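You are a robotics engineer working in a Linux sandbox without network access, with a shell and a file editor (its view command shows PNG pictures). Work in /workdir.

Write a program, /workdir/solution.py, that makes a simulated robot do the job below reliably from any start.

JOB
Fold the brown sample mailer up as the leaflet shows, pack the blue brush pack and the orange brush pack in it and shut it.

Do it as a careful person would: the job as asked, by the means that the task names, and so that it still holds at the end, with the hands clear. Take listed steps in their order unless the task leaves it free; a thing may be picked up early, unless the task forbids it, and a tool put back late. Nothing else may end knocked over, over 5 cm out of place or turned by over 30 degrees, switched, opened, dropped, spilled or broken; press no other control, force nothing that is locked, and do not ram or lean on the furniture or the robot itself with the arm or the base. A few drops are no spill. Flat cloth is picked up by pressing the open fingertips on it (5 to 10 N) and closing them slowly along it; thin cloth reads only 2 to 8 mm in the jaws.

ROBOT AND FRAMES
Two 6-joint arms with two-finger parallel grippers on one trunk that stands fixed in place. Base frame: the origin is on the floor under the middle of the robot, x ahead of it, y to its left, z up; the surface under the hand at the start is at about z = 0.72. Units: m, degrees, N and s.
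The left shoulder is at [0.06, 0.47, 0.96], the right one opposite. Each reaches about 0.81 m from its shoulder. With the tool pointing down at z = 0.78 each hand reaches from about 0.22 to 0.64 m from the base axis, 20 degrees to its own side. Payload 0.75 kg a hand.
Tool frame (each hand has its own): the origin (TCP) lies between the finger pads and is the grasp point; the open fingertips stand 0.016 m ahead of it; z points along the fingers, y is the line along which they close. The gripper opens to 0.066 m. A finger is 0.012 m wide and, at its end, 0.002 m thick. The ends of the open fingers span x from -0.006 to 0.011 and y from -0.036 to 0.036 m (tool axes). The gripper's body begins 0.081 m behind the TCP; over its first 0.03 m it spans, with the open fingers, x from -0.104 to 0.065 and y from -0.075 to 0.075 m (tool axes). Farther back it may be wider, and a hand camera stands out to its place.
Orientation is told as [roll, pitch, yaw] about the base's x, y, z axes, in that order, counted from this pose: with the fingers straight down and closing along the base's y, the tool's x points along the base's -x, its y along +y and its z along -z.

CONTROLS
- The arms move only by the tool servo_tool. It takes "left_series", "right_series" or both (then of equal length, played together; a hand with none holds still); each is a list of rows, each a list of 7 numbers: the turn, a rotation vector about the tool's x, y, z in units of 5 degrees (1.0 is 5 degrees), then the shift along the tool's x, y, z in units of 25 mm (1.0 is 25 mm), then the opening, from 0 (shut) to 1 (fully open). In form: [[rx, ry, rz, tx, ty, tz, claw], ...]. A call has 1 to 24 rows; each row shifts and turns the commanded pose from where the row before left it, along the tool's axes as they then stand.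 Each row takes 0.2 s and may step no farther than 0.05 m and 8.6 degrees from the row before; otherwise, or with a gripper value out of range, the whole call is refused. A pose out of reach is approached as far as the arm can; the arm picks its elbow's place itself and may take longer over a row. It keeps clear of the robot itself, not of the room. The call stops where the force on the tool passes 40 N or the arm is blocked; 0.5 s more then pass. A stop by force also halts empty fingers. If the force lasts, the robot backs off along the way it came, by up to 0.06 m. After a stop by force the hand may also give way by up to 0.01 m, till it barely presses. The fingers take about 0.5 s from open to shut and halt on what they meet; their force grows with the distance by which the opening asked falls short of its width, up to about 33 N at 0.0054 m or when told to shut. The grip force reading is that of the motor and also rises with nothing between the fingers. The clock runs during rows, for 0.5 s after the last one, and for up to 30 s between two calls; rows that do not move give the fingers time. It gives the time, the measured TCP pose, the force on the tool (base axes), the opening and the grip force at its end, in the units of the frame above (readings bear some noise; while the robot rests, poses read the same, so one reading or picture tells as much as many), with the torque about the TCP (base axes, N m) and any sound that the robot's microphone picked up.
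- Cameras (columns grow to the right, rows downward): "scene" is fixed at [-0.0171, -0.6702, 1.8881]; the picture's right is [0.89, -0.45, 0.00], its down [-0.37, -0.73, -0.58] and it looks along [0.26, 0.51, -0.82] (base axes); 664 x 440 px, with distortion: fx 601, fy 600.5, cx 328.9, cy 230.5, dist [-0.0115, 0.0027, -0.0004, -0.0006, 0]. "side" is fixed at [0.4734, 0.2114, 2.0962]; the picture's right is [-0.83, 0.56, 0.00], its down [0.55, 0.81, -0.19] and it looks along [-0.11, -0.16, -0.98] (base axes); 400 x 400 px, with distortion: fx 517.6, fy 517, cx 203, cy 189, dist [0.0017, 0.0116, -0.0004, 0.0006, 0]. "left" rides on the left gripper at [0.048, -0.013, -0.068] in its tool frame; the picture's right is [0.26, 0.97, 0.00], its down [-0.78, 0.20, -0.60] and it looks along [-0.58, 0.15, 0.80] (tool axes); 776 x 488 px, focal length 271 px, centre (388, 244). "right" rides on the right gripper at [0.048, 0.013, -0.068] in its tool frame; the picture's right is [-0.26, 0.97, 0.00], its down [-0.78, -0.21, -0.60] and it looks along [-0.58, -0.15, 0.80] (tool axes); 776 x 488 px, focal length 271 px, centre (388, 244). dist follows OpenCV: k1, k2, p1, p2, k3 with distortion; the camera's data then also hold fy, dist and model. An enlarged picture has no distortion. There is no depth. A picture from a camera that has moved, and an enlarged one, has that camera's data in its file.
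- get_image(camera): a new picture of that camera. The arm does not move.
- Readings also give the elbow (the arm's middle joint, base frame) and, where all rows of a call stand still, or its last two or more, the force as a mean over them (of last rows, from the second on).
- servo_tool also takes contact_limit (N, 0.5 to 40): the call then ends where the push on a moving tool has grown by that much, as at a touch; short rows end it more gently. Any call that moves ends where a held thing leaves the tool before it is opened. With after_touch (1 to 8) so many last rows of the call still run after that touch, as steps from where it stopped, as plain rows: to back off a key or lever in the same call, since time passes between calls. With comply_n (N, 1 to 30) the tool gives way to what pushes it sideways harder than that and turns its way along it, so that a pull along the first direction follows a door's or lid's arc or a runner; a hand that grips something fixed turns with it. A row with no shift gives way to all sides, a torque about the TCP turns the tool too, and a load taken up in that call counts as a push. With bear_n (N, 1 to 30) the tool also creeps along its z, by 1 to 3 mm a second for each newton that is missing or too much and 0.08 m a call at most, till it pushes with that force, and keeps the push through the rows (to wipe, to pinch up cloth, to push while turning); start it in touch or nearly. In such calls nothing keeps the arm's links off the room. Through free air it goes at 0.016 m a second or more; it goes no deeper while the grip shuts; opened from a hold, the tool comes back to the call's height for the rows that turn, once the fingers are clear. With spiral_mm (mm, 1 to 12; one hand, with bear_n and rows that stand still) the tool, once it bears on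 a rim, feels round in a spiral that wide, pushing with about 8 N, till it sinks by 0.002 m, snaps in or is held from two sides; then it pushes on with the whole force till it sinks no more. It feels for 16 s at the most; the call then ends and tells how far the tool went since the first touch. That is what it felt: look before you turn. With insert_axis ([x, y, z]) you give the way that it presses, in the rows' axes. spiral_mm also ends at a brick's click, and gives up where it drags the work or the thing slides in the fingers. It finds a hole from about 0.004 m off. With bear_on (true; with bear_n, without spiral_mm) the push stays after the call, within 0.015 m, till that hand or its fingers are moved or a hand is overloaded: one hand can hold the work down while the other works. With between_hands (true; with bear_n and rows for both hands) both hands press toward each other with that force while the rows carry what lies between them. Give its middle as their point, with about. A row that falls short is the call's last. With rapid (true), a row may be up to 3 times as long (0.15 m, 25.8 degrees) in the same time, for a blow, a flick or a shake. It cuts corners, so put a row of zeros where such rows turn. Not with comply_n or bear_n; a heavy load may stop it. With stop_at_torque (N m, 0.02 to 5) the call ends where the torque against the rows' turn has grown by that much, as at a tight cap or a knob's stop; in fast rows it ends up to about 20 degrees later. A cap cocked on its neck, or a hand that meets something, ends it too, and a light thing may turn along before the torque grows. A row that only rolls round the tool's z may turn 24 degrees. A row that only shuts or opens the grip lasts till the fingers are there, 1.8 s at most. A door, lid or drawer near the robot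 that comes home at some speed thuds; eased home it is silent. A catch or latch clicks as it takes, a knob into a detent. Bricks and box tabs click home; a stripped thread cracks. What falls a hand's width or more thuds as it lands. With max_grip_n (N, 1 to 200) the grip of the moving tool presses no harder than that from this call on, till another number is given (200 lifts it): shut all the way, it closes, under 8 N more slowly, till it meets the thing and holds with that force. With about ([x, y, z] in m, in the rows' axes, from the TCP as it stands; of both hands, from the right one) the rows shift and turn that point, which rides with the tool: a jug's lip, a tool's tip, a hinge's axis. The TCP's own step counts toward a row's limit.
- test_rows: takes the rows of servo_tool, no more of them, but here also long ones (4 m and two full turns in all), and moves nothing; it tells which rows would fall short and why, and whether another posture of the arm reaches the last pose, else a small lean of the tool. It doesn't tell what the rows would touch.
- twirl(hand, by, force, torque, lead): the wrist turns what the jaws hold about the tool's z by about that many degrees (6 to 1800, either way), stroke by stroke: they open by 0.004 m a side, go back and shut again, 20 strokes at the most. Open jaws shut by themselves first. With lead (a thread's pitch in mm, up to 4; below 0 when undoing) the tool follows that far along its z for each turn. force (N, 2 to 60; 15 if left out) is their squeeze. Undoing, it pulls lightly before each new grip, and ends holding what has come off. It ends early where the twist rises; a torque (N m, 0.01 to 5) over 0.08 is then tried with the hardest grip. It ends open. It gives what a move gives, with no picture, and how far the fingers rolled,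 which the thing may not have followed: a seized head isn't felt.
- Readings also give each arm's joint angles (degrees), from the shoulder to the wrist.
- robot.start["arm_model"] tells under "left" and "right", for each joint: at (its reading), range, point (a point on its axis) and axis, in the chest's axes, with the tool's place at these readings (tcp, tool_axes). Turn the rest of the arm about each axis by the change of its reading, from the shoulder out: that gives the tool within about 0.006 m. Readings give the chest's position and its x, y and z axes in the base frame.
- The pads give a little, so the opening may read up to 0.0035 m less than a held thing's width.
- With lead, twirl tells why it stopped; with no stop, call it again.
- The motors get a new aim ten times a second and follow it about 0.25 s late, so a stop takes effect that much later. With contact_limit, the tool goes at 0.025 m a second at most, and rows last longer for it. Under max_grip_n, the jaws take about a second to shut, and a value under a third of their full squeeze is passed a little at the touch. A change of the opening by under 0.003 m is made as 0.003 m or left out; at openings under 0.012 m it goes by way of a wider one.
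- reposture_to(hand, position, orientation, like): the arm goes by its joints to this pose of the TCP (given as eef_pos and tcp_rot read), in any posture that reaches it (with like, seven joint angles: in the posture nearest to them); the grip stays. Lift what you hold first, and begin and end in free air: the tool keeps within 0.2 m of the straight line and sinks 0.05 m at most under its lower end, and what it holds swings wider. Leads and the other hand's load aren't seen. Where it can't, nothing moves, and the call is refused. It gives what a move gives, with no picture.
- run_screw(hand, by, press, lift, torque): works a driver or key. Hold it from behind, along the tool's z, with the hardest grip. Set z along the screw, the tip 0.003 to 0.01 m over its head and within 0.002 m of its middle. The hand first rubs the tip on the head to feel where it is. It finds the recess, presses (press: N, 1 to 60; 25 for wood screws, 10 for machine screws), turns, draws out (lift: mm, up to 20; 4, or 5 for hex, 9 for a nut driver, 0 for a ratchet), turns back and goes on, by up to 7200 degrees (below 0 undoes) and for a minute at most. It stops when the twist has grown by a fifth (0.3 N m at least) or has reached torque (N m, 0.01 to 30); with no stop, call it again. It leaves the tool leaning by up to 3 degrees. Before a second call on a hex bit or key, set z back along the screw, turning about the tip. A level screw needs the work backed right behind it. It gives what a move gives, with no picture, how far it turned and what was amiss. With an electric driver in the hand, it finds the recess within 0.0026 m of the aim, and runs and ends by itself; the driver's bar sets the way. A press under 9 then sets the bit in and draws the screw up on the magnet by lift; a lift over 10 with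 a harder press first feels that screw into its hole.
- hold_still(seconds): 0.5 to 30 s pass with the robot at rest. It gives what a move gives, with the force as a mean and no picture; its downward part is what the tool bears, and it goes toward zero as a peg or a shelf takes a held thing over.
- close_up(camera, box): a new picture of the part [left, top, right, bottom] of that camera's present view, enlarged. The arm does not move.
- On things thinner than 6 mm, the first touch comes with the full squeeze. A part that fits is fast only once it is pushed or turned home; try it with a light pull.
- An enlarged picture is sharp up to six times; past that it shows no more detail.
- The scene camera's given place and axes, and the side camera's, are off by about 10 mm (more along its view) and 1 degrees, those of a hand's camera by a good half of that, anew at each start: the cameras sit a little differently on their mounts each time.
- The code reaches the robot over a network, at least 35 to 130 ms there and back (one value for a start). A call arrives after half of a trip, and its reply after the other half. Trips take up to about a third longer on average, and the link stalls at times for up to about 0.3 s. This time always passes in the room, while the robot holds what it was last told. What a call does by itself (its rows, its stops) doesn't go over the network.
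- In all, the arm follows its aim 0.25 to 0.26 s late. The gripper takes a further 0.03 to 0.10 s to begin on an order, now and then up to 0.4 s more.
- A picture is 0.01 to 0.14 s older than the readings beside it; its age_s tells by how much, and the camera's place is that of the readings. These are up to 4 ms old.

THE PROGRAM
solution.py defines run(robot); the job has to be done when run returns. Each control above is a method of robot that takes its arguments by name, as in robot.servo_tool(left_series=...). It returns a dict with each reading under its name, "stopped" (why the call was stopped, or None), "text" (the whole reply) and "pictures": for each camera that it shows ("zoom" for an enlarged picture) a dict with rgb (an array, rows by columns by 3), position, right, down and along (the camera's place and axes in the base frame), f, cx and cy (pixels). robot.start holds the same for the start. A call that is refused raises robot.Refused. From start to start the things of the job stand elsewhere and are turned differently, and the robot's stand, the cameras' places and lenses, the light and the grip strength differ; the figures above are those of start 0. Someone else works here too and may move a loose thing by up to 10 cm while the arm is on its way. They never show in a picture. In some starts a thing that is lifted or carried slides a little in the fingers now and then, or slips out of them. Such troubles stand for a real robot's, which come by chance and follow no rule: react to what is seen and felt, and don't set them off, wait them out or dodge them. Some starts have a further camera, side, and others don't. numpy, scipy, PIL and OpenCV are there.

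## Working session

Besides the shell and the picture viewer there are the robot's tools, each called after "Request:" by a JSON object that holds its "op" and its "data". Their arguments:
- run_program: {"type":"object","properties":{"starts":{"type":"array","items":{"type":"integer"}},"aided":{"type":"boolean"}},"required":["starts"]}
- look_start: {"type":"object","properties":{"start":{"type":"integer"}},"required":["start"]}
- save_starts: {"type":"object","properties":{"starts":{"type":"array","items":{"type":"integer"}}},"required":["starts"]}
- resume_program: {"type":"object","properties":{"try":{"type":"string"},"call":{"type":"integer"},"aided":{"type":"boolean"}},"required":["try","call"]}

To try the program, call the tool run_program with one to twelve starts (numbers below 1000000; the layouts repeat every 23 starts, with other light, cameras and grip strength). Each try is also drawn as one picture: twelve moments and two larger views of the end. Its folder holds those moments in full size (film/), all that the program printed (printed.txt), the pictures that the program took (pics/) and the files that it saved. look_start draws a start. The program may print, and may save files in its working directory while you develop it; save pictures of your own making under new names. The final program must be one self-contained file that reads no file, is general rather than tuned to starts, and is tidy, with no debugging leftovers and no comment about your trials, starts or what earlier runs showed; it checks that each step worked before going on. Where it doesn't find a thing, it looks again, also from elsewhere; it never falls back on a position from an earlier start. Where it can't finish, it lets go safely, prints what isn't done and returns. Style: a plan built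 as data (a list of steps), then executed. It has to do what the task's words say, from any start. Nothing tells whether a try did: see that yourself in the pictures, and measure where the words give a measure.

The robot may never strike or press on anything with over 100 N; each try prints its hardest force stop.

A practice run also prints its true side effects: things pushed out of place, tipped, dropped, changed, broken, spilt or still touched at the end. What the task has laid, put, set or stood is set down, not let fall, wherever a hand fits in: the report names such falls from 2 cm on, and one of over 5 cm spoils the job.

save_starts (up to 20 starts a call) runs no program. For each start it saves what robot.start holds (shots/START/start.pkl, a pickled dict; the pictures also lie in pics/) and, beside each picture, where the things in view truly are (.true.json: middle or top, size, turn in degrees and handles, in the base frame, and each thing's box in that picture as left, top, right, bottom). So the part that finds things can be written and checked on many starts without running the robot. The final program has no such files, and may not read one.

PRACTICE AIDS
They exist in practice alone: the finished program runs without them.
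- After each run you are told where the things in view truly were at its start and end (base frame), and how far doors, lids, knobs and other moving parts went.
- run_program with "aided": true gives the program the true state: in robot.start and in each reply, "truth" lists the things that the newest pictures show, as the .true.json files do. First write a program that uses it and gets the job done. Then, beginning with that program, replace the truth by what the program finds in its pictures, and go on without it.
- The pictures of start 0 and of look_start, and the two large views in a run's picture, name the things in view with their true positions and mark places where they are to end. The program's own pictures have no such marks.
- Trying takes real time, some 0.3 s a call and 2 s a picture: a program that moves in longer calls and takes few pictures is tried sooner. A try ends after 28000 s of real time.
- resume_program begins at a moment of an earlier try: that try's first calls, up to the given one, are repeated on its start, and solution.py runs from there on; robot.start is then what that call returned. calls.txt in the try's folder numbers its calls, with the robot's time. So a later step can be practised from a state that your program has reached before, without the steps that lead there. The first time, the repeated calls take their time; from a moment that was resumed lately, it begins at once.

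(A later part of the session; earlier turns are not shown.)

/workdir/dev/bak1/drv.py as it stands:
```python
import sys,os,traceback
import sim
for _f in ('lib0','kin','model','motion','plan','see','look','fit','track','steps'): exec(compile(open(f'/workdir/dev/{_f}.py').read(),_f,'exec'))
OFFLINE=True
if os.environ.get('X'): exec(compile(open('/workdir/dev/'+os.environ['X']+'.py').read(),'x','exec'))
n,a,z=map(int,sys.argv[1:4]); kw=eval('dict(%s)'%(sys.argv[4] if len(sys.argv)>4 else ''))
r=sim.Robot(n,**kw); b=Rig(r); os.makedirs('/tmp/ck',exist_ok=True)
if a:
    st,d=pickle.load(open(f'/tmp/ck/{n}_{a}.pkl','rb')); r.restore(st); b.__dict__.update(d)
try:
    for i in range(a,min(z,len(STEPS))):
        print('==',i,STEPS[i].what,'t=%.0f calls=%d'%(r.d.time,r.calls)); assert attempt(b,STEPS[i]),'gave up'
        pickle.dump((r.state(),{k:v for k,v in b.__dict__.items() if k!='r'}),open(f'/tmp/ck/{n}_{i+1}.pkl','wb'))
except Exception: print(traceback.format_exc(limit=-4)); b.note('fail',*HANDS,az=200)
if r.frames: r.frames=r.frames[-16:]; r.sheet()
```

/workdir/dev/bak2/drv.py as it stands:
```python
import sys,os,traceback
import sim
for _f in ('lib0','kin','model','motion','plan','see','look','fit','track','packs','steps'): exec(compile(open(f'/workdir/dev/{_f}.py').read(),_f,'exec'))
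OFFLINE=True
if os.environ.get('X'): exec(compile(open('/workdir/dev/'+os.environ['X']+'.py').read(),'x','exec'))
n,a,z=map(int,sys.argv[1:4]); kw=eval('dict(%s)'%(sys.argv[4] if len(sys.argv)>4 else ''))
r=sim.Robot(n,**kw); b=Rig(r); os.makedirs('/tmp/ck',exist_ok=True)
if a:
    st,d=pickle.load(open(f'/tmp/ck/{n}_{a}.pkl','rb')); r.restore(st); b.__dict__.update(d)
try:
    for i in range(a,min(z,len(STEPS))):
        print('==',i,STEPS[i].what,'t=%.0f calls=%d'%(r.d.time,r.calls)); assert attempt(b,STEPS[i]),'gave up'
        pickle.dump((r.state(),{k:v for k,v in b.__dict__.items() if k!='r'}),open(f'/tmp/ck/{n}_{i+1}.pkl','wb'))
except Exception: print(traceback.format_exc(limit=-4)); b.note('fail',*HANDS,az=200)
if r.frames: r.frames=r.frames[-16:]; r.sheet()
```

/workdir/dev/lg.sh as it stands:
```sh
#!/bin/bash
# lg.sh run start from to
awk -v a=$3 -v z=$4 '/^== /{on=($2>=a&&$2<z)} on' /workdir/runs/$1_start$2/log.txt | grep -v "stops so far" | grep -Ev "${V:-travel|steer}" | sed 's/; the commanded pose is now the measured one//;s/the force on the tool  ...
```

```bash
cd /workdir/dev; cat track.py packs.py aids.py rem.py | cut -c1-330
```

```text
def visible_edges(view,pose,angles):
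    """the cut edges that this view shows against other parts of the mailer"""
    Rs,ts=panel_frames(angles); M,c=turned(pose); W=board_points(pose,angles,S_PANEL,S_POINT)
    return view.free(W)&(S_HINGE<0)&~hidden((W-c)@M,(view.p-c)@M,Rs,ts,S_PANEL,0.004)
def preview(b,h,q):
    """a small empty view from these joint angles, with what the robot would hide"""
    a=b.arm[h]; view=View(dict(rgb=np.zeros((163,259,3),np.uint8),f=271/3,cx=388/3,cy=244/3),*a.camera(q))
    for P in arm_parts(a,q)[:4]+arm_parts(b.arm[OTHER[h]]): view.fill(view.blind,P,1)
    return view
def best_view(b,h,wanted,known,used):
    """the joint angles from which a picture tells most about the mailer's place and the wanted hinges"""
    a=b.arm[h]; x=state_of(b); pose,angles=unpack(x); points=lambda x:board_points(*unpack(x),S_PANEL,S_POINT); W=points(x)
    moves=np.stack([points(x+d)-W for d in np.eye(len(x))*0.1],1)/0.1; ahead=board_points(pose,angles,S_PANEL,S_POINT+S_DIR*0.001)
    targets=[b.c+UPWARD*0.03]+[W[S_PANEL==NAMES.index(n)].mean(0) for n in wanted]
    Q=viewpoints(b,h,targets,(0.16,0.2,0.25,0.3),400); Q=Q[(gaps(b,h,Q,66)>28)&np.all([np.abs(Q-q).max(1)>18 for q in [np.full(6,999)]+used],axis=0)][:140]; care=np.array([1,1,2]+[0.3*(n in wanted) for n in HINGES])**2; options=[]
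    for q in Q:
        view=preview(b,h,q); uv=view.pixels(W); along=view.pixels(ahead)-uv; size=np.linalg.norm(along,axis=1)[:,None]+1e-9; normal=along[:,::-1]*[1,-1]/size
        mask=silhouette(view,pose,angles); outer=np.minimum(view.at(mask,uv+2.5*normal),view.at(mask,uv-2.5*normal))<0.3
        weight=visible_edges(view,pose,angles)*np.where(outer,1,0.3)*np.sqrt(np.minimum(size[:,0]/0.4,1))
        turns=np.stack([np.cross(d,W-view.p)*0.003 for d in np.eye(3)]+[W*0+d*0.0007 for d in np.eye(3)],1)
        J=((view.pixels(W[:,None]+0.1*np.concatenate([moves,turns],1))-uv[:,None])*normal[:,None]).sum(-1)*10*weight[:,None]
        info=J.T@J+block_diag(known,np.eye(6)); spread=np.linalg.inv(info)[:-6,:-6]
        options.append(np.sqrt(care@np.diag(spread))+0.0012*np.abs((q-a.qg)*[2,2,2,1,1,1]).max())
    if not options: raise Short('the %s camera finds no viewpoint'%h)
    return Q[np.argmin(options)]
def gaze(b,h,P,distances,earlier=()):
    """take a picture from where the hand's camera looks down on most of these points, away from earlier views"""
    a=b.arm[h]; Q=viewpoints(b,h,[P.mean(0)],distances,600); Q=Q[gaps(b,h,Q,66)>(30 if a.shots else 50)][:200]; worth=[]
    for q in Q:
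        view=preview(b,h,q); apart=min([np.linalg.norm(view.p-v.p) for v in earlier]+[0.15])
        worth.append(100*view.shows(P,pose_of(b),b.ang).mean()+40*unit(view.p-P.mean(0))[2]+200*apart-0.04*np.abs((q-a.qg)*[2,2,2,1,1,1]).max())
    for q in Q[np.argsort(worth)[::-1][:4]]:
        try: travel(b,h,q,66)
        except Short: continue
        return snap(b,h)
    raise Short('the %s camera finds no viewpoint'%h)
def patch(centre,half,height=TABLE):
    """a grid of points round a place"""
    return block(*[c+np.linspace(-r,r,7) for c,r in zip(centre,half)],[height])
def latched_hinges(b): return [k+h[0].upper() for h in b.latched for k in ('outer','top','inner','fear','bear')]+['front','back']*bool(b.latched)
def spreads(b,wanted=()):
    """how far the state may lie from the expected one"""
    loose=dict(back=7,front=4,bearL=5,bearR=5)
    return np.r_[6,6,3,[1 if n in latched_hinges(b) else 10 if n in wanted else loose.get(n,3) for n in HINGES]]
def look(b,h,*wanted,views=1):
    """take pictures till the mailer's place and the wanted hinges are known"""
    prior,spread=state_of(b),spreads(b,wanted); known=np.diag(1/spread**2); seen,used=[],[]; b.want(*wanted)
    free=sorted((n for n in HINGES if n not in latched_hinges(b)),key=lambda n:n not in wanted); before=np.r_[prior[:3],b.seen[3:]]; found=False
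    limits=np.r_[1.5,1.5,0.8,[2.2 if n in wanted and n in free and not n.startswith(('top','inner','lid')) else 99 for n in HINGES]]
    for _ in range(views+3):
        used.append(best_view(b,h,wanted,known,used))
        try: travel(b,h,used[-1],66)
        except Short: continue
        seen.append(snap(b,h)); fit=Fit(seen,prior,spread); x=fit.solve(free,before,*[b.seen]*found)
        if not fit.good:
            seen.append(gaze(b,h,patch(b.c,(0.18,0.22),TABLE+0.04),(0.4,0.46,0.52),seen)); spread[:3]=60,60,20
            fit=Fit(seen,prior,spread); x=fit.search(free,before)
        b.verdict(fit,x,wanted)
        if not fit.good: continue
        pose,b.ang=unpack(x); set_pose(b,pose); b.seen=x[:19]; known=np.linalg.inv(fit.vague); found=True
        if len(seen)>=views and (np.diag(fit.vague)<limits**2).all(): break
    if not found: raise Short('the mailer is not to be seen')
def glance(b,h):
    """make sure, from where the hand is, that the mailer is still in its place"""
    b.want('glance'); prior=state_of(b); fit=Fit([snap(b,h)],prior,spreads(b)); x=fit.solve(()); b.verdict(fit,x,())
    if len(fit.hits)>40 and (fit.hits.mean()<0.5 or (abs(x[:3]-prior[:3])>[6,8,4]).any()): raise Short('the mailer has been moved')
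from collections import namedtuple
FLAT,ON_EDGE=np.array([19,67.5,9]),np.array([9,67.5,19])
Pack=namedtuple('Pack','centre axes half')
def pack_corners(pack): return pack.centre+block(*[(-r,r) for r in pack.half])@pack.axes.T/1000
def colour_patches(view,name):
    """the pixels of each patch of a pack's colour"""
    colour=view.colour[name]; labels=cv2.connectedComponents(cv2.dilate(colour,np.ones((7,7))))[1]*colour
    return [np.argwhere(labels==i)[:,::-1] for i in np.nonzero(np.bincount(labels.ravel())>30)[0] if i]
def rough_packs(view,name):
    """packs that might explain the largest patches of their colour on the table"""
    boxes=[cv2.minAreaRect(view.ground(uv,TABLE+0.018)[:,:2].astype(np.float32)) for uv in colour_patches(view,name)]
    return [Pack(np.array([x,y,TABLE+0.012]),ex([0,0,np.radians(turn+90*(size[0]>size[1]))]),FLAT) for (x,y),size,turn in sorted(boxes,key=lambda box:-np.prod(box[1])) if 0.0006<np.prod(size)<0.02 and 0.17<x<0.72 and -0.48<y<0.42][:3]
def pack_map(view,name,pack):
    """the distance map to the convex outline of a pack's colour round its place"""
    near=np.zeros_like(view.blind); view.fill(near,pack_corners(pack._replace(half=pack.half+8))); level=np.full(near.shape,-1,np.float32)
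    patches=[uv for uv in colour_patches(view,name) if near[uv[:,1],uv[:,0]].mean()>0.3]
    if patches: cv2.fillConvexPoly(level,cv2.convexHull(np.vstack(patches).astype(np.int32)),1)
    return distance_map(level)
def top_rim(half):
    """points (mm, the pack's own axes) on the edges of a pack's top face"""
    x,y,z=half; return np.vstack([block((-x,x),np.arange(3-y,y-2,5),(z,)),block(np.arange(3-x,x-2,3),(-y,y),(z,))])
def outline_misfit(view,distance,pack,P):
    """how far (px) a coloured outline lies inside a pack's top edge or outside its foot; its glossy sides may or may not show the colour"""
    top,foot=[view.at(distance,view.pixels(pack.centre+Q@pack.axes.T/1000),0)+0.5 for Q in (P,P*[1,1,-1])]
    return np.maximum(top,0)+np.minimum(np.maximum(top,foot),0)
def fit_pack(b,views,name,rough):
    """how well a pack that rests near a rough place fits its outlines in these views, and that pack"""
    maps=[pack_map(v,name,rough) for v in views]; flat=upright(rough.axes); at=lambda pack,P:pack.centre+P@pack.axes.T/1000; best=(0,rough)
    for half,roll,foot,dislike in [(FLAT,0,3.5,0),(ON_EDGE,0,3.5,0.15),(FLAT,0,21.5,0.2)]+[(FLAT,roll,3.5,0.12) for roll in (28,-28) if over_floor(b,rough)]:
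        spread=np.array([20,20,1,1,4 if roll else 1,20]); x=np.zeros(6)
        def pose(x):
            axes=flat@ex([0,0,x[5]*RAD])@ex([x[3]*RAD,0,0])@ex([0,(roll+x[4])*RAD,0])
            return Pack(np.array([*rough.centre[:2],TABLE+(foot+abs(axes[2,::2])@half[::2])/1000])+x[:3]/1000,axes,half)
        for scale in (10,3,1.5):
            rims=[P[v.shows(at(pose(x),P),pose_of(b),b.ang)] for v in views for P in [top_rim(half)]]
            if min(map(len,rims))<20: break
            misfits=lambda x:[outline_misfit(v,m,pose(x),P) for v,m,P in zip(views,maps,rims)]
            x=least_squares(lambda u:np.r_[0.6*np.arctan(np.concatenate(misfits(u-100))/scale/2),(u-100)/spread],x+100,diff_step=1e-3,max_nfev=25).x-100
        else:
            worth=min(np.exp(-r**2/18).mean() for r in misfits(x))-0.003*((x/spread)[2:5]**2).sum()-dislike
            if worth>best[0]: best=worth,pose(x)
    return best
def over_floor(b,pack): return (abs((pack.centre-b.c)@b.M)[:2]<[0.05,0.085]).all()
def upright(axes): return ex([0,0,np.arctan2(-axes[0,1],axes[1,1])])
def locate_pack(b,h,name,near):
    """look for a pack near a place, then all over the table, and from two sides once it is seen"""
    places=[(near,(0.1,0.1)),(b.tray,(0.2,0.25)),(b.c,(0.05,0.08)),((b.c+b.tray)/2,(0.2,0.25)),(b.c,(0.2,0.25))]; seen=[]; b.want(name)
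    for centre,half in places:
        seen.append(gaze(b,h,patch(centre,half,TABLE+0.02),np.array([0.17,0.22,0.28])+half[1]*0.8,seen)); views=seen[-1:]
        worth,pack=max([fit_pack(b,views,name,rough) for rough in rough_packs(views[0],name)],key=lambda fit:fit[0]-2*np.linalg.norm((fit[1].centre-centre)[:2]),default=(0,None)); b.found(name,pack,worth)
        for _ in range(2*(worth>0.3)):
            views=[views[-1],gaze(b,h,pack.centre+(pack_corners(pack)-pack.centre)*1.15,(0.18,0.22,0.26),views)]; worth,pack=fit_pack(b,views,name,pack); b.found(name,pack,worth)
            if worth>0.45: b.packs[name]=pack; return pack
    raise Short('the %s is not to be seen'%name)
def tray_in(view):
    """the best place for the black tray in a view, the share that matches and the share in view"""
    P=block(np.arange(0.3,0.62,0.01),np.arange(-0.35,0.05,0.01),[TABLE]); table=np.percentile(view.at(view.shade,view.pixels(P[view.free(P)])),70)
    packs=cv2.dilate(sum(view.colour.values()),np.ones((9,9))); mask=np.where(packs>0,1.3,view.shade<table-0.4)
    return locate(view,mask,[np.array([(-85,-95),(85,-95),(85,95),(-85,95)])],TABLE+0.006,(0.47,-0.2),0.2,np.radians(np.arange(-90,90,3)))
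def locate_tray(b):
    """find the black tray with the right hand's camera"""
    seen=[]; b.want('tray')
    for _ in range(4):
        seen.append(gaze(b,'right',patch(b.tray,(0.16,0.18)),(0.38,0.44,0.5),seen)); pose,match,share=tray_in(seen[-1]); b.note('   tray %s %.2f %.2f'%(pose,match,share))
        if match>0.7:
            b.tray=pose
            if share>0.75: return
    raise Short('the tray is not to be seen')
import os
OFFLINE=False
LONG={'front':'front wall','back':'back wall','lid':'lid','tuck':'tuck flap'}
for n,s in (('L','left'),('R','right')):
    for k,v in dict(fear='front ear',bear='back ear',wing='lid wing',outer='outer wall',top='wall top',inner='inner wall').items(): LONG[k+n]=s+' '+v
class Aids:
    def upd(s,r):
        s.__dict__.setdefault('T',{})
        for t in r.get('truth') or []: s.T[t['name'].replace('brown sample mailer','').strip()]=t
        if 'zoom' not in r['pictures'] and not any(h in r['pictures'] for h in HANDS) or r is s.r.start or r.get('stopped') or 'heard' in r['text']: odd(r)
    def truth(s):
        m=s.T['']; g=s.gauge
        return np.r_[(np.array(m['centre'][:2])+g[:2])*1000,(m['yaw']+90+g[2]+180)%360-180,[s.T[LONG[n]]['now'] if LONG[n] in s.T else 0 for n in HINGES]]
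    gauge=np.zeros(3); tag=0; wanted=()
    def keep(s,view,cam):
        if OFFLINE:
            if os.environ.get('P'): Image.fromarray(view.rgb).save('/tmp/p%03d.png'%s.r.calls)
            return
        pickle.dump(dict(call=s.r.n,cam=cam,f=view.f,centre=view.centre,R=view.R,p=view.p,T=dict(s.T),tag=s.tag,wanted=s.wanted,gauge=s.gauge,arms={h:dict(q=a.q,cal=a.cal,width=a.width,cast=a.cast) for h,a in s.arm.items()},pose=pose_of(s),ang=dict(s.ang),seen=getattr(s,'seen',None),latched=set(s.latched),load=s.load and s.load.
    def want(s,*w): s.wanted=w
    def compare(s):
        if '' not in s.T: return
        m=s.T['']; s.gauge=np.r_[(s.c-m['centre'])[:2],(np.degrees(rv(s.M)[2])-m['yaw']-90+180)%360-180]; print('   vs truth',(s.gauge*[1000,1000,1]).round(1))
    def verdict(s,fit,x,wanted):
        head='   look#%d v%d hit %.2f/%d%s'%(getattr(s.r,'n',0),len(fit.views),fit.hits.mean() if len(fit.hits) else 0,len(fit.hits),'' if fit.good else ' BAD')
        moved=x[:3]-fit.prior[:3]; head+=' moved %s'%moved.round().astype(int)*bool((abs(moved)>[4,4,2]).any())
        if '' not in s.T: return print(head,*['%s=%.0f'%(n,v) for n,v,p in zip(HINGES,x[3:],fit.prior[3:]) if n in wanted or abs(v-p)>4])
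        t=s.truth(); e=x[:19]-t; e[:2]=e[:2]@ex([0,0,t[2]*RAD])[:2,:2]; off=(abs(e[:3])>[3.5,3.5,1.8]).any() or any(abs(v)>5 for n,v in zip(HINGES,e[3:]) if n[:3] not in('top','inn'))
        print(head,'err',e[:3].round(1),*['%s %.0f%+.0f'%(n,a,v) for n,a,v in zip(HINGES,t[3:],e[3:]) if n in wanted or abs(v)>5],'OFF'*bool(off),s.wanted[0]*(s.wanted==('glance',)) if s.wanted else '')
    def found(s,name,pack,worth=0):
        if pack is None: return print('   %s not found %.2f'%(name[:6],worth))
        out='   %s at %s tilt %.0f %s %.2f'%(name[:6],((pack.centre-s.c)@s.M*1000).round(),np.degrees(np.arccos(min(1,pack.axes[2,2]))),'edge'*bool(pack.half[0]<10),worth)
        if name in s.T: t=s.T[name]; out+=' err %s yaw %.1f true tilt %.0f'%(((pack.centre-t['centre']-s.gauge*[1,1,0])@s.M*1000).round(),(np.degrees(np.arctan2(pack.axes[1,1],pack.axes[0,1]))-t['yaw']-s.gauge[2]+90)%180-90,t['tilt'])
        print(out)
    def log(s,when,*what):
        if when: print(*what)
    def steered(b,h,stations,way,cost):
        print('   steer %.0f'%cost,*['(%.0f,%.0f,%.0f)'%(np.degrees(np.arccos(min(1,-R[2,2]))),np.degrees(np.arctan2(-R[1,2],-R[0,2])),np.degrees(np.arctan2(-R[1,0],-R[0,0]))) for R in [b.M.T@w[1] for w in way[::3]]])
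        if os.environ.get('Q'):
            for st,(p,R,w,q) in zip(stations,way):
                at,ax=(p-b.c)@b.M*1000,b.M.T@R; P=(at+hand_points(h,w)@ax.T)[None]; A={**b.ang,**st[3]}; g,t=clearance(P,A,st[4]); print('     q',q.round().astype(int),'gap %.0f edge %.0f through %.0f low %.0f'%(g[0],edge_gap(at[None],ax[None],A)[0],t[0],P[0,24:,2].min()))
    def st(s,h):
        a=s.arm[h]; p,R=a.pose; return '%s%s F%s w%.0f'%(h[0],((p+R@np.array([0.004,0,0.016])-s.c)@s.M*1000).round(0).astype(int),(a.force@s.M).round(0).astype(int),a.width)
    def angles(s):
        if '' not in s.T: return ''
        m=s.T['']; A={k:s.T[v]['now'] for k,v in LONG.items() if v in s.T}; old=getattr(s,'told',{}); ch={k:v for k,v in A.items() if abs(v-old.get(k,0))>0.9}; s.told={**old,**ch}
        return ' '.join('%s=%.0f'%kv for kv in ch.items())+' |m %s %.0f t%d'%(((np.array(m['centre'])+s.gauge*[1,1,0]-s.c)@s.M*1000).round().astype(int)[:2],(m['yaw']+90+s.gauge[2]-np.degrees(rv(s.M)[2])+180)%360-180,m['tilt'])
    def note(s,tag,*hands,**view):
        if not hands and not view: return print(tag)
        print(tag,*[s.st(h) for h in hands],s.angles(),s.r.report() if OFFLINE else '')
        if view and OFFLINE: s.r.view(tag,**view)
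    def fine(b,tag,h):
        n=h[0].upper(); print('   ',tag,b.st(h),*['%s=%.1f'%(k,b.T[LONG[k]]['now']) for k in ('front','back','fear'+n,'bear'+n,'outer'+n,'top'+n,'inner'+n) if LONG[k] in b.T],'g%.0f'%b.arm[h].grip,b.r.report() if OFFLINE else '')
    def failed(b,why):
        import traceback
        print('   Short',type(why).__name__,why,[(f.name,f.lineno) for f in traceback.extract_tb(why.__traceback__)][1:])
        if hasattr(b,'c'): b.note('stopped',*HANDS,az=200)
for k,v in vars(Aids).items():
    if not k.startswith('__'): setattr(Rig,k,v)
class Counted:
    def __init__(s,r,n): s.__dict__.update(r=r,n=n)
    def __getattr__(s,k):
        v=getattr(s.r,k)
        if k in('start','Refused'): return v
        def f(**kw): s.n+=1; return v(**kw)
        return f
def run(robot):
    import base64,traceback,sys,time
    real=sys.stdout; sys.stdout=open('log.txt','w',buffering=1)
    try: run2(robot)
    finally: sys.stdout=real
def run2(robot):
    import base64,traceback,time
    t0=time.time()
    r=Counted(robot,0); b=Rig(r)
    if STATE:
        n,d,arms=pickle.loads(base64.b64decode(STATE)); r.n=n; b.__dict__.update(d); b.packs={n:Pack(*p) for n,p in b.packs.items()}
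        for h in HANDS: b.arm[h].__dict__.update(arms[h])
        b.take(robot.start)
    try:
        for i in range(FROM,min(TO,len(PLAN))):
            st=PLAN[i]; b.tag=i; print('==',i,st.what,b.last['clock'],r.n,'real %.0f'%(time.time()-t0)); assert attempt(b,st),'gave up'
            pickle.dump((r.n,{k:{n:tuple(p) for n,p in v.items()} if k=='packs' else v for k,v in b.__dict__.items() if k not in('r','arm','last','load')},{h:b.arm[h].__dict__ for h in HANDS}),open('st%d.pkl'%(i+1),'wb'))
        if TO>=len(PLAN): home(b,*HANDS)
    except Exception as e:
        print(type(e).__name__,e,[(f.name,f.lineno) for f in traceback.extract_tb(e.__traceback__)][1:])
        if hasattr(b,'c'): b.note('fail',*HANDS)
    print('end',b.last['clock'],r.n,'real %.0f'%(time.time()-t0))
```

```bash
cd /workdir/dev; cat fit.py | cut -c1-300; ./lg.sh 059 109 17 24 | head -70
```

```text
RAD=np.pi/180
def _carries():
    """which panels each hinge carries"""
    def line(n): return [n]+line(PANELS[n][0]) if n else []
    return np.array([[h in line(n) for h in HINGES] for n in NAMES])
CARRIES=_carries()
PIVOTS,AXES=[np.array([(*PANELS[n][i],0) for n in HINGES],float) for i in (1,2)]
def unpack(x): return x[:3]*[0.001,0.001,RAD],dict(zip(HINGES,x[3:]))
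def state_of(b): return np.r_[pose_of(b)*[1000,1000,1/RAD],[b.ang[n] for n in HINGES]]
def edges_seen(view,pose,angles):
    """the edge points that a view shows: panel, place, pixel, outward normal, length in pixels, and whether on the outline; and the mask"""
    Rs,ts=panel_frames(angles); M,c=turned(pose); R=Rs[S_PANEL]; local=np.einsum('nij,nj->ni',R,S_POINT)+ts[S_PANEL]; W=local@M.T+c
    i=np.nonzero(view.free(W))[0]; W,R=W[i],M@R[i]; uv=view.pixels(W); shift=lambda D:view.pixels(W+D*0.001)-uv
    along=shift(np.einsum('nij,nj->ni',R,S_DIR[i])); length=np.linalg.norm(along,axis=1)+1e-9; normal=along[:,::-1]*[1,-1]/length[:,None]
    side=lambda D:np.sign((shift(D)*normal).sum(1))[:,None]
    normal=normal*side(np.einsum('nij,nj->ni',R,S_OUT[i])); corner=W+R[:,:,2]*side(R[:,:,2])*THICK/2; at=view.pixels(corner); mask=silhouette(view,pose,angles)
    outer=(view.at(mask,at+2.5*normal)<0.3)&(view.at(mask,at+6*normal)<0.3); inner=~outer&(S_HINGE[i]<0)
    inner[inner]=~hidden(local[i[inner]],(view.p-c)@M,Rs,ts,S_PANEL[i[inner]],0.003); keep=outer|inner; W=np.where(outer[:,None],corner,W)[keep]
    return S_PANEL[i[keep]],W,view.pixels(W),normal[keep],5*length[keep],outer[keep],mask
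def evidence(view,uv,normal,length,outer,offsets):
    """how much each point's normal looks like an edge at these offsets (px)"""
    step=offsets[1]-offsets[0]; line=uv[:,None]+normal[:,None]*np.r_[offsets-step/2,offsets[-1]+step/2][:,None]; e=np.zeros((len(uv),len(offsets)))
    e[outer]=np.diff((view.at(view.distance,line[outer],np.nan)/1.5).clip(-0.5,0.5),axis=1)
    along=(normal[:,::-1]*[1,-1]*length.clip(3,12)[:,None]/3)[~outer,None]; shade=np.mean([view.at(view.shade,line[~outer]+k*along,np.nan) for k in (-1,0,1)],axis=0)
    e[~outer]=(2.5*(abs(np.diff(shade,axis=1))-0.012*step)).clip(0,0.3*step)
    return np.nan_to_num(e).clip(0,1)
class Fit:
    """the state of the mailer that explains some views; with its tilt and each camera's small error"""
    def __init__(s,views,prior,spread):
        s.views=views; s.cameras=[v.read for v in views]; s.prior=np.r_[prior,np.zeros(3+6*len(views))]
        s.spread=np.r_[spread,1,1,1,np.tile([0.2]*3+[0.7]*3,len(views))]
    def place(s,x):
        pose,angles=unpack(x); c=turned(pose)[1]; tilt=ex([*-x[19:21]*RAD,0])
        for v,(R,p),d in zip(s.views,s.cameras,x[22:].reshape(-1,6)): v.R,v.p=tilt@ex(-d[:3]*RAD)@R,c+tilt@(p-d[3:]/1000-c)-UPWARD*x[21]/1000
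        return pose,angles
    def slopes(s,k,x,panel,W,uv,normal):
        """how far the points move along their normals with each part of the state"""
        v=s.views[k]; pose,angles=unpack(x); M,c=turned(pose); Rs,ts=panel_frames(angles); J=np.zeros((len(W),len(x)))
        g=np.c_[normal*v.f,-((uv-v.centre)*normal).sum(1)]@v.R.T/((W-v.p)@v.R[:,2])[:,None]; twist=np.cross(W-c,g)*RAD
        axes=np.einsum('nij,nj->ni',Rs[1:],AXES)@M.T; pivots=(np.einsum('nij,nj->ni',Rs[1:],PIVOTS/1000)+ts[1:])@M.T
        J[:,:3]=np.c_[g[:,:2]/1000,twist[:,2]]; J[:,3:19]=(twist@axes.T-g@np.cross(axes,pivots).T*RAD)*CARRIES[panel]
        J[:,19:22]=np.c_[twist[:,:2],g[:,2]/1000]; J[:,22+6*k:28+6*k]=np.c_[np.cross(W-v.p,g)*RAD,g/1000]
        return J
    def doubt(s,x): return 5*np.log1p(((x-s.prior)/s.spread)**2/9).sum()
    def refine(s,x,widths):
        """draw the edges to the nearest ones in the pictures, looking ever more narrowly (px)"""
        for width in widths:
            pose,angles=s.place(x); offsets=np.linspace(-3,3,25)*width if width>3 else np.arange(-8,8.1); parts=[]
            for k,v in enumerate(s.views):
                panel,W,uv,normal,length,outer,_=edges_seen(v,pose,angles); weight=np.minimum(length/5,1)*np.where(outer,1,0.5*(width<7))
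                parts.append((s.slopes(k,x,panel,W,uv,normal),evidence(v,uv,normal,length,outer,offsets),weight,outer))
            J,e,weight,outer=map(np.concatenate,zip(*parts)); dx=x*0
            for _ in range(8):
                near=e*np.exp(-0.5*((offsets-(J@dx)[:,None])/width)**2); found=near.sum(1); w=weight*found/(found+0.25)/(width+2)**2
                pull=10/9/(s.spread**2+(x+dx-s.prior)**2/9); info=J.T@(J*w[:,None])+np.diag(pull)
                dx=np.linalg.solve(info,J.T@(w*(near@offsets)/(found+1e-9))+pull*(s.prior-x))
            x=x+dx
        s.vague=np.linalg.inv(info)[:19,:19]
        return x
    def score(s,x,width=1.5):
        """how well a state agrees with the pictures and with what was expected"""
        pose,angles=s.place(x); offsets=np.arange(-3,3.1)*width/1.5; total=-s.doubt(x); hits=[]
        for v in s.views:
            panel,W,uv,normal,length,outer,mask=edges_seen(v,pose,angles); weight=np.minimum(length/5,1); vote=v.vote[mask[::3,::3]>0]
            found=(evidence(v,uv,normal,length,outer,offsets)@np.exp(-0.5*(offsets/width)**2)).clip(0,1)
            total+=0.3*weight@np.where(outer,np.log((0.2+found)/0.45),np.log((0.5+found)/0.7))+0.01*vote.sum(); hits.append(found[outer]>0.4)
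        s.hits=np.concatenate(hits)
        return total
    def scan(s,x,name):
        """the state with the best other angle of one hinge"""
        i=3+HINGES.index(name); trials=[np.r_[x[:i],a,x[i+1:]] for a in np.arange(-8,150,4.) if abs(a-x[i])>7]
        return max(trials,key=lambda t:s.score(t,3))
    def settle(s,x,hinges):
        """try other angles of these hinges, one by one"""
        for name in hinges: x=max([x,s.refine(s.scan(x,name),(4,2.5,1.5,1))],key=s.score)
        x=s.refine(x,(1,)); s.score(x); s.good=len(s.hits)>40 and s.hits.mean()>0.65
        return x
    def solve(s,hinges,*others):
        """the best state near the expected one, or near others"""
        starts=[np.r_[x,s.prior[len(x):]] for x in (s.prior,*others)]
        return s.settle(max([s.refine(x,w) for x in starts for w in ((10,5,2.5,1.5,1),(20,14,7,3.5,2,1))],key=s.score),hinges)
    def search(s,hinges,*others):
        """the best state anywhere around the expected place"""
        def covers(x): pose,angles=unpack(x); return sum(v.vote[silhouette(v,pose,angles)[::3,::3]>0].sum() for v in s.views)
        s.place(s.prior); steps=np.arange(-120,121,20); shifts=np.pad(block(steps,steps,np.arange(-36,37,12)),((0,0),(0,16)))
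        found=sorted(s.prior[:19]+shifts,key=covers)[-5:]
        return s.solve(hinges,*found,*[np.r_[found[-1][:3],x[3:]] for x in others])
== 17 pack the blue brush pack 941.7 412 real 2474
   look#417 v1 hit 0.99/210 err [ 0.5 -0.9 -0. ] back 89-2 lid 1+3 bearL 89+5 OFF 
   blue b at [ 164. -359.   13.] tilt 0  0.87 err [-0. -5. -0.] yaw -0.0 true tilt 0
   blue b at [ 163. -357.   13.] tilt 0  0.80 err [-1. -3.  0.] yaw 0.1 true tilt 0
   blue b at [ 164. -357.   13.] tilt 0  0.87 err [-1. -3.  0.] yaw -0.1 true tilt 0
pack gripped r[ 185 -395   13] F[-2  0  2] w38  |m [0 1] 0 t0 
   look#431 v1 hit 1.00/17 BAD err [ 0.3 -1.  -0.1] bearL 89+5 OFF glance
pack down r[  7 -40  38] F[-3 -3  2] w38 topR=83 innerR=96 |m [-3 -6] 3 t0 
pack in r[ -3 -43 122] F[ 1  0 -2] w46 lid=-1 |m [ -8 -11] 2 t0 
   look#438 v1 hit 0.96/154 moved [ -7 -11   2] err [ 0.2  0.1 -0.1] bearL 89+5 OFF 
   blue b at [17.  6. 12.] tilt 0  0.98 err [ 1. -4.  0.] yaw -0.4 true tilt 0
   blue b at [17.  9. 12.] tilt 0  0.96 err [ 1. -1. -0.] yaw -0.3 true tilt 0
== 18 push the blue brush pack to the back 1004.0 444 real 2607
   look#449 v1 hit 0.95/82 err [ 0.7 -0.3  0.3] bearL 89+5 OFF glance
pushed l[ 7  8 13] F[0 0 1] w44  |m [1 0] 0 t0 
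   look#456 v1 hit 0.97/179 err [ 0.1 -1.2  0.1] bearL 89+5 OFF 
   blue b at [23. 13. 22.] tilt 0 edge 0.71 err [-8.  2. 10.] yaw -1.3 true tilt 0
   blue b at [31. 10. 12.] tilt 0  0.84 err [-0. -0.  0.] yaw 0.3 true tilt 0
== 19 pack the orange brush pack 1040.7 463 real 2678
   look#467 v1 hit 0.99/213 err [-0.4 -1.4  0.3] back 89-2 lid -1+3 bearL 89+5 OFF 
   orange at [ 230. -319.   13.] tilt 0  0.94 err [-1. -4. -0.] yaw 0.2 true tilt 0
   orange at [ 229. -319.   13.] tilt 0  0.93 err [-1. -4.  0.] yaw 0.1 true tilt 0
   orange at [ 229. -319.   13.] tilt 0  0.96 err [-1. -4.  0.] yaw 0.2 true tilt 0
pack gripped r[ 249 -356   15] F[-1 -1  3] w38  |m [0 1] -0 t0 
   look#481 v1 hit 0.97/58 err [ 0.3 -0.7  0.2] bearL 89+5 OFF glance
pack down r[ -6 -40  34] F[-3 -7  9] w38 front=88 |m [0 1] -0 t0 
pack in r[-20 -42 112] F[ 0  1 -2] w46 front=89 topL=82 innerL=97 |m [-3 -3] -4 t0 
   look#488 v1 hit 0.98/120 moved [-2 -4 -4] err [ 0.7 -0.3 -0.2] bearL 89+5 OFF 
   orange at [-8.  1. 12.] tilt 0  1.00 err [-0.  1.  0.] yaw -0.6 true tilt 0
   orange at [-8.  0. 13.] tilt 0  0.91 err [-0. -0.  1.] yaw -0.7 true tilt 0
== 20 fold the tuck flap 1101.3 494 real 2818
   look#497 v1 hit 0.95/242 err [-0.   0.3 -0.1] front 89+0 bearL 89+5 OFF 
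   look#500 v1 hit 1.00/43 err [ 0.1 -0.5 -0.2] bearL 89+5 OFF glance
front gripped l[-54  52  53] F[-2  1  2] w2  |m [0 0] 1 t0 
   look#506 v1 hit 0.98/158 err [-0.1  0.3 -0.8] back 89-2 bearL 89+5 OFF 
flap gripped r[ 57 -60 191] F[-2 -3  1] w2  |m [0 0] 1 t0 
flap folded r[ 22 -59 153] F[-2 -2  2] w2 lid=5 tuck=109 |m [2 1] 1 t0 
flap done r[  19 -120  203] F[ 2  3 -2] w30 lid=1 tuck=63 |m [2 0] 1 t0 
   look#521 v1 hit 0.96/255 err [-0.9  1.1 -0. ] lid 1+3 tuck 63-2 bearL 90+5 OFF 
== 21 fold the right wing 1156.3 521 real 2990
wing in r[ 52 -60 120] F[-2 -4  2] w66 lid=-0 wingR=132 innerR=96 |m [ 1 -1] 0 t1 
wing over r[ 46 -43 122] F[ 0 -3  1] w12 lid=1 wingR=167 topR=84 |m [ 1 -1] 0 t0 
wing done r[  43 -149  160] F[ 3  3 -2] w66 lid=-1 wingR=76 |m [ 1 -1] 0 t0 
   look#532 v1 hit 0.94/207 err [-1.3  1.5 -0.1] lid -1+2 bearL 89+5 wingR 76-0 OFF 
  not yet
wing in r[ 54 -58 122] F[-3 -3  2] w66 wingR=133 |m [ 1 -1] 0 t0 
wing over r[ 48 -44 122] F[-2 -4  2] w12 lid=0 wingR=168 |m [ 1 -1] 0 t0 
wing done r[  48 -148  162] F[ 3  3 -2] w66 lid=-1 wingR=100 |m [ 1 -1] 0 t0 
   look#545 v1 hit 0.93/220 err [-1.2  0.9 -0.1] lid -1+2 bearL 89+5 wingR 100-2 OFF 
== 22 fold the left wing 1214.3 545 real 3179
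   look#551 v1 hit 0.91/170 err [-0.7  0.8 -0.5] front 89+0 bearL 89+5 OFF 
   look#554 v1 hit 0.87/118 err [-0.4  0.7 -0.6] bearL 89+5 OFF glance
side gripped r[-13 -88  48] F[-1 -3  4] w9 topL=84 innerL=96 |m [1 2] 1 t0 
   look#561 v1 hit 0.91/227 err [-0.4  0.6 -0.3] back 89-2 bearL 89+5 OFF 
wing in l[ 54  59 121] F[-2  2  1] w66 lid=0 wingL=133 topR=85 |m [ 0 -1] 0 t1 
wing over l[ 49  44 123] F[ 1  0 -3] w16 lid=-1 wingL=162 |m [ 1 -1] -1 t1 
wing done l[ 49 149 163] F[ 2 -1 -2] w66 wingL=95 |m [ 1 -1] -1 t0 
   look#571 v1 hit 0.97/174 err [0.1 0.6 0.3] lid -1+1 bearL 89+5 wingL 95+1 OFF 
== 23 shut the lid 1266.6 571 real 3309
   look#576 v1 hit 0.98/203 err [ 0.4  0.4 -0.5] lid -1+1 tuck 62-0 bearL 89+5 OFF 
   look#579 v1 hit 0.98/174 err [-0.4 -0.8 -0.8] bearL 89+5 OFF glance
vee l[ 43  45 157] F[ 3 -1  0] w56 lid=1 innerR=94 |m [-1  0] 0 t0 
shutting l[-21  42  86] F[ 1 -1  0] w38 back=91 lid=65 tuck=114 |m [10  1] 1 t0 
shutting l[-42  41  75] F[-1  1 14] w66 lid=85 tuck=94 |m [7 4] 1 t0 
pressed l[-41  41  74] F[ 1 -1 10] w66  |m [7 4] 1 t0 
pressed l[-41  42  73] F[ 1 -1 14] w66  |m [7 4] 1 t0 
pressed l[-42  43  72] F[ 2 -1 18] w66 wingL=96 |m [6 4] 1 t0 
shut l[-41  43 131] F[ 1 -1 -2] w66 wingL=100 |m [6 4] 1 t0 
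   look#593 v1 hit 1.00/254 moved [5 4 2] err [-0.6  0.2  0.3] lid 84+1 tuck 95-2 bearL 90+5 OFF 
   look#595 v2 hit 0.99/406 moved [4 4 2] err [-1.2  0.5  0.2] lid 84+1 tuck 95-4 bearL 90+5 OFF 
```

```bash
cd /workdir/dev; for s in 97 98 100 94; do echo "--- $s"; ./lg.sh 059 $s 17 18 | grep -E "pack |blue|Short|thud|heard" | cut -c1-140; done; ls /tmp/out | head -30; cat /tmp/all_out.txt; pgrep -af drv.py
```

```text
--- 97
== 17 pack the blue brush pack 1243.4 559 real 3124
   blue b at [  40. -359.   13.] tilt 0  0.85 err [-4. -4. -0.] yaw -0.5 true tilt 0
   blue b at [  42. -358.   13.] tilt 0  0.73 err [-2. -3.  0.] yaw -0.7 true tilt 0
   blue b at [  45. -357.   13.] tilt 0  0.79 err [ 2. -2.  0.] yaw 0.0 true tilt 0
pack gripped r[  80 -383   12] F[ 0 -1  4] w37  |m [-1  2] 0 t0 
pack down r[ 10 -38  46] F[-2 -1  7] w37  |m [-1  2] 0 t0 
pack in r[ -3 -43 126] F[-1  0 -2] w46 lid=-0 topR=81 innerR=98 |m [-7 -2] 4 t0 
   blue b at [20.  3. 12.] tilt 1  0.96 err [ 2. -2.  0.] yaw -0.6 true tilt 0
   blue b at [18.  2. 12.] tilt 0  0.94 err [ 0. -3. -0.] yaw -0.8 true tilt 0
--- 98
== 17 pack the blue brush pack 1034.1 464 real 2763
   blue b at [  51. -358.   13.] tilt 0  0.87 err [-0.  3. -0.] yaw -0.6 true tilt 0
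   blue b at [  50. -359.   13.] tilt 0  0.73 err [-1.  2.  0.] yaw -0.0 true tilt 0
   blue b at [  50. -362.   13.] tilt 0  0.77 err [-1. -2.  0.] yaw -0.1 true tilt 0
pack gripped r[  63 -402   11] F[-3 -1  1] w37  |m [1 1] -0 t0 
   Short Short the blue brush pack is not in the jaws [('pack_in', 1164), ('carry_pack', 1153)]
  stopped: the blue brush pack is not in the jaws
   blue b at [  54. -361.   13.] tilt 0  0.87 err [ 1.  2. -0.] yaw -0.3 true tilt 0
   blue b at [  52. -362.   13.] tilt 0  0.75 err [-0.  1.  0.] yaw 0.3 true tilt 0
   blue b at [  51. -365.   14.] tilt 1  0.83 err [-2. -1.  1.] yaw 0.4 true tilt 0
pack gripped r[  66 -405   12] F[-1  0  2] w37  |m [2 1] -0 t0 
pack down r[  7 -37  42] F[-4 -3 10] w37 topR=88 innerR=92 |m [2 1] -0 t0 
pack in r[ -5 -44 117] F[ 0  0 -2] w45 lid=-1 |m [-6 -7] 2 t0 
   blue b at [14.  6. 12.] tilt 0  0.98 err [ 0. -1.  0.] yaw 0.4 true tilt 0
   blue b at [13.  6. 12.] tilt 0  0.98 err [-1. -1.  0.] yaw 0.2 true tilt 0
--- 100
== 17 pack the blue brush pack 972.1 406 real 2527
   blue b at [ 199. -214.   13.] tilt 0  0.86 err [ 2. -1. -0.] yaw 0.4 true tilt 0
   blue b at [ 199. -214.   14.] tilt 1  0.80 err [ 2. -1.  1.] yaw 0.5 true tilt 0
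   blue b at [ 199. -213.   14.] tilt 1  0.85 err [ 2. -0.  1.] yaw 0.4 true tilt 0
pack gripped r[ 201 -251   17] F[1 0 2] w0  |m [0 1] 0 t0 
   Short Short the blue brush pack is not in the jaws [('pack_in', 1164), ('carry_pack', 1153)]
  stopped: the blue brush pack is not in the jaws
   blue b at [ 164. -202.   13.] tilt 0  0.96 err [ 4.  0. -0.] yaw 0.8 true tilt 0
   blue b at [ 163. -203.   14.] tilt 1  0.87 err [ 3. -0.  1.] yaw 0.8 true tilt 0
   blue b at [ 164. -202.   13.] tilt 0  0.76 err [3. 0. 0.] yaw 1.4 true tilt 0
pack gripped r[ 167 -243   15] F[-1  0  4] w37  |m [-1  1] 0 t0 
pack down r[  8 -38  42] F[-1  2  6] w37 topR=85 innerR=94 |m [-1  1] 0 t3 
pack in r[ -4 -43 122] F[ 1  0 -2] w46 lid=0 |m [-8 -5] 2 t0 
   blue b at [17.  6. 12.] tilt 0  0.98 err [ 3. -0.  0.] yaw 0.1 true tilt 0
   blue b at [15.  7. 12.] tilt 0  0.96 err [ 2.  0. -0.] yaw 0.3 true tilt 0
--- 94
== 17 pack the blue brush pack 926.9 408 real 2483
   blue b at [  66. -216.   13.] tilt 0  0.87 err [ 0.  1. -0.] yaw -0.1 true tilt 0
   blue b at [  66. -218.   13.] tilt 0  0.83 err [ 0. -1.  0.] yaw -0.4 true tilt 0
   blue b at [  66. -219.   13.] tilt 0  0.89 err [ 0. -1.  0.] yaw -0.2 true tilt 0
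pack gripped r[  26 -207   13] F[-2 -2  3] w37  |m [0 2] 0 t0 
pack down r[  9 -44  28] F[-3 -7  2] w37 lid=0 |m [-3  1] -1 t0 
pack in r[ -3 -43 116] F[ 0 -1 -2] w46 lid=-1 |m [-8  0] -1 t0 
   blue b at [24. -6. 12.] tilt 0  0.96 err [ 3. -4.  0.] yaw 0.5 true tilt 0
   blue b at [23. -4. 12.] tilt 0  0.90 err [ 2. -2. -0.] yaw 0.2 true tilt 0
0.txt
1.txt
10.txt
11.txt
12.txt
13.txt
14.txt
15.txt
16.txt
17.txt
18.txt
19.txt
2.txt
20.txt
21.txt
22.txt
3.txt
4.txt
5.txt
6.txt
7.txt
8.txt
9.txt
17405 xargs -P2 -I{} sh -c python3 drv.py {} 0 30 'mu_f=1.1,mu_c=0.7,mu_t=0.6' > /tmp/out/{}.txt 2>&1
17727 sh -c python3 drv.py 20 0 30 'mu_f=1.1,mu_c=0.7,mu_t=0.6' > /tmp/out/20.txt 2>&1
17731 sh -c python3 drv.py 21 0 30 'mu_f=1.1,mu_c=0.7,mu_t=0.6' > /tmp/out/21.txt 2>&1
```

```bash
cd /workdir/dev; for s in 92 94 95 97 98 100 102 103 107 109 113 114; do echo "$s: $(V=travel ./lg.sh 059 $s 17 18 | grep -E "steer|pack down|pack in" | tail -3 | sed 's/ *steer//;s/pack down//;s/pack in r.*|m/ ->/;s/ w3.*|m/ m/' | tr '\n' ' ' | cut -c1-170)";  echo "    $(V=travel ./lg.sh 059 $s 19 20 | grep -E "steer|pack down|pack in|orange at" | grep -v "orange at .*" | tail -3 | sed 's/ *steer//;s/pack down//;s/pack in r.*|m/ ->/;s/ w3.*|m/ m/' | tr '\n' ' ' | cut -c1-150) $(./lg.sh 059 $s 19 20 | grep "orange at" | tail -1 | cut -c13-42)"; done
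```

```text
92:  61 (14,-126,54) (26,-156,96) (26,-156,96)  r[  9 -41  27] F[-2 -6  2] m [-4  0] -1 t0   -> [-11   0] 1 t0  
     47 (23,-109,51) (21,-122,95) (21,-122,95)  r[ -6 -40  31] F[-1 -4  5] m [-3  1] -1 t0   -> [-9 -1] -1 t0    [-8. -1. 20.] tilt 28  0.80 e
94:  74 (16,-167,-15) (26,-156,96) (26,-156,96)  r[  9 -44  28] F[-3 -7  2] m [-3  1] -1 t0   -> [-8  0] -1 t0  
     63 (22,-12,168) (21,-122,95) (21,-122,95)  r[ -6 -39  31] F[ 1 -1  5] m [-3  2] -1 t0   -> [-10  -3] 1 t0    [-5.  5. 20.] tilt 28  0.80 e
95:  48 (22,-121,59) (29,-140,99) (29,-140,99)  r[  9 -42  29] F[-3 -5  2] m [-3 -2] -1 t0   -> [-9 -4] -1 t0  
     35 (22,-120,60) (21,-122,95) (21,-122,95)  r[ -6 -40  32] F[-3 -6  6] m [-4  0] 0 t0   -> [-11  -4] 2 t0    [-6.  2. 21.] tilt 29  0.85 e
97:  73 (30,-39,-39) (31,-132,-78) (31,-132,-78)  r[ 10 -38  46] F[-2 -1  7] m [-1  2] 0 t0   -> [-7 -2] 4 t0  
     53 (23,-60,-41) (21,-122,-85) (21,-122,-85)  r[ -3 -41  34] F[ 0 -4  6] m [0 1] 0 t0   -> [-9 -2] 0 t0    [-6.  3. 20.] tilt 28  0.80 e
98:  61 (30,-73,107) (35,-128,103) (35,-128,103)  r[  7 -37  42] F[-4 -3 10] m [2 1] -0 t0   -> [-6 -7] 2 t0  
     38 (22,-83,-83) (21,-122,-85) (21,-122,-85)  r[ -4 -41  35] F[-1 -4  8] m [0 1] -0 t0   -> [-10  -4] 1 t0    [-6. -0. 21.] tilt 29  0.86 e
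100:  67 (30,-93,-93) (31,-132,-78) (31,-132,-78)  r[  8 -38  42] F[-1  2  6] m [-1  1] 0 t3   -> [-8 -5] 2 t0  
     41 (22,-92,88) (21,-122,95) (21,-122,95)  r[ -4 -41  30] F[ 0 -2  5] m [-2  2] 1 t2   -> [-14   0] 3 t0    [-3.  3. 21.] tilt 31  0.80 e
102:  54 (14,-104,-104) (26,-156,-84) (26,-156,-84)  r[  8 -43  28] F[-2 -7  1] m [-4  0] -0 t0   -> [-11  -2] -0 t0  
     39 (22,-103,77) (21,-122,95) (21,-122,95)  r[ -6 -41  30] F[-2 -6  5] m [-5  0] -1 t0   -> [-13  -4] 1 t0    [-3.  5. 13.] tilt 0  0.92 er
103:  77 (14,172,172) (26,-156,-84) (26,-156,-84)  r[ 11 -41  30] F[ 0 -1  1] m [-2 -1] -1 t0   -> [-10  -2] -1 t0  
     75 (23,-23,176) (21,-122,95) (21,-122,95)  r[ -4 -40  34] F[-1 -6  5] m [-4  1] -1 t0   -> [-13  -3] 1 t0    [-5.  4. 21.] tilt 29  0.82 e
107:  76 (14,156,-24) (26,-156,96) (26,-156,96)  r[ 10 -41  30] F[-1 -3  2] m [-3  1] 0 t0   -> [-8  0] -1 t0  
     92 (31,168,-28) (28,-112,97) (28,-112,97)  r[ -2 -18  34] F[ 0 -4  9] m [-2  1] 0 t0   -> [-14  -3] 4 t0    [ 1. -1. 22.] tilt 33  0.68 e
109:  76 (31,-75,-59) (31,-132,-78) (31,-132,-78)  r[  7 -40  38] F[-3 -3  2] m [-3 -6] 3 t0   -> [ -8 -11] 2 t0  
     94 (20,-109,118) (15,-139,93) (15,-139,93)  r[ -6 -40  34] F[-3 -7  9] m [0 1] -0 t0   -> [-3 -3] -4 t0    [-8.  0. 13.] tilt 0  0.91 er
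113:  69 (30,-53,-53) (31,-132,-78) (31,-132,-78)  r[  9 -38  43] F[-2 -3  6] m [-1  1] -1 t4   -> [-9 -6] 3 t0  
     44 (22,-56,-56) (21,-122,-85) (21,-122,-85)  r[ -3 -41  33] F[-1 -7  8] m [-2  1] -1 t0   -> [-12  -3] 1 t0    [-5. -0. 21.] tilt 29  0.83 e
114:  97 (31,-180,-16) (35,-128,103) (35,-128,103)  r[ 10 -40  32] F[-1 -2  2] m [-5 -3] 2 t0   -> [-11  -6] 2 t0  
     63 (23,-30,169) (21,-122,95) (21,-122,95)  r[ -4 -40  32] F[-2 -4  4] m [-3  2] 0 t0   -> [-9  1] 0 t0    [-5.  2. 21.] tilt 29  0.81 e
```

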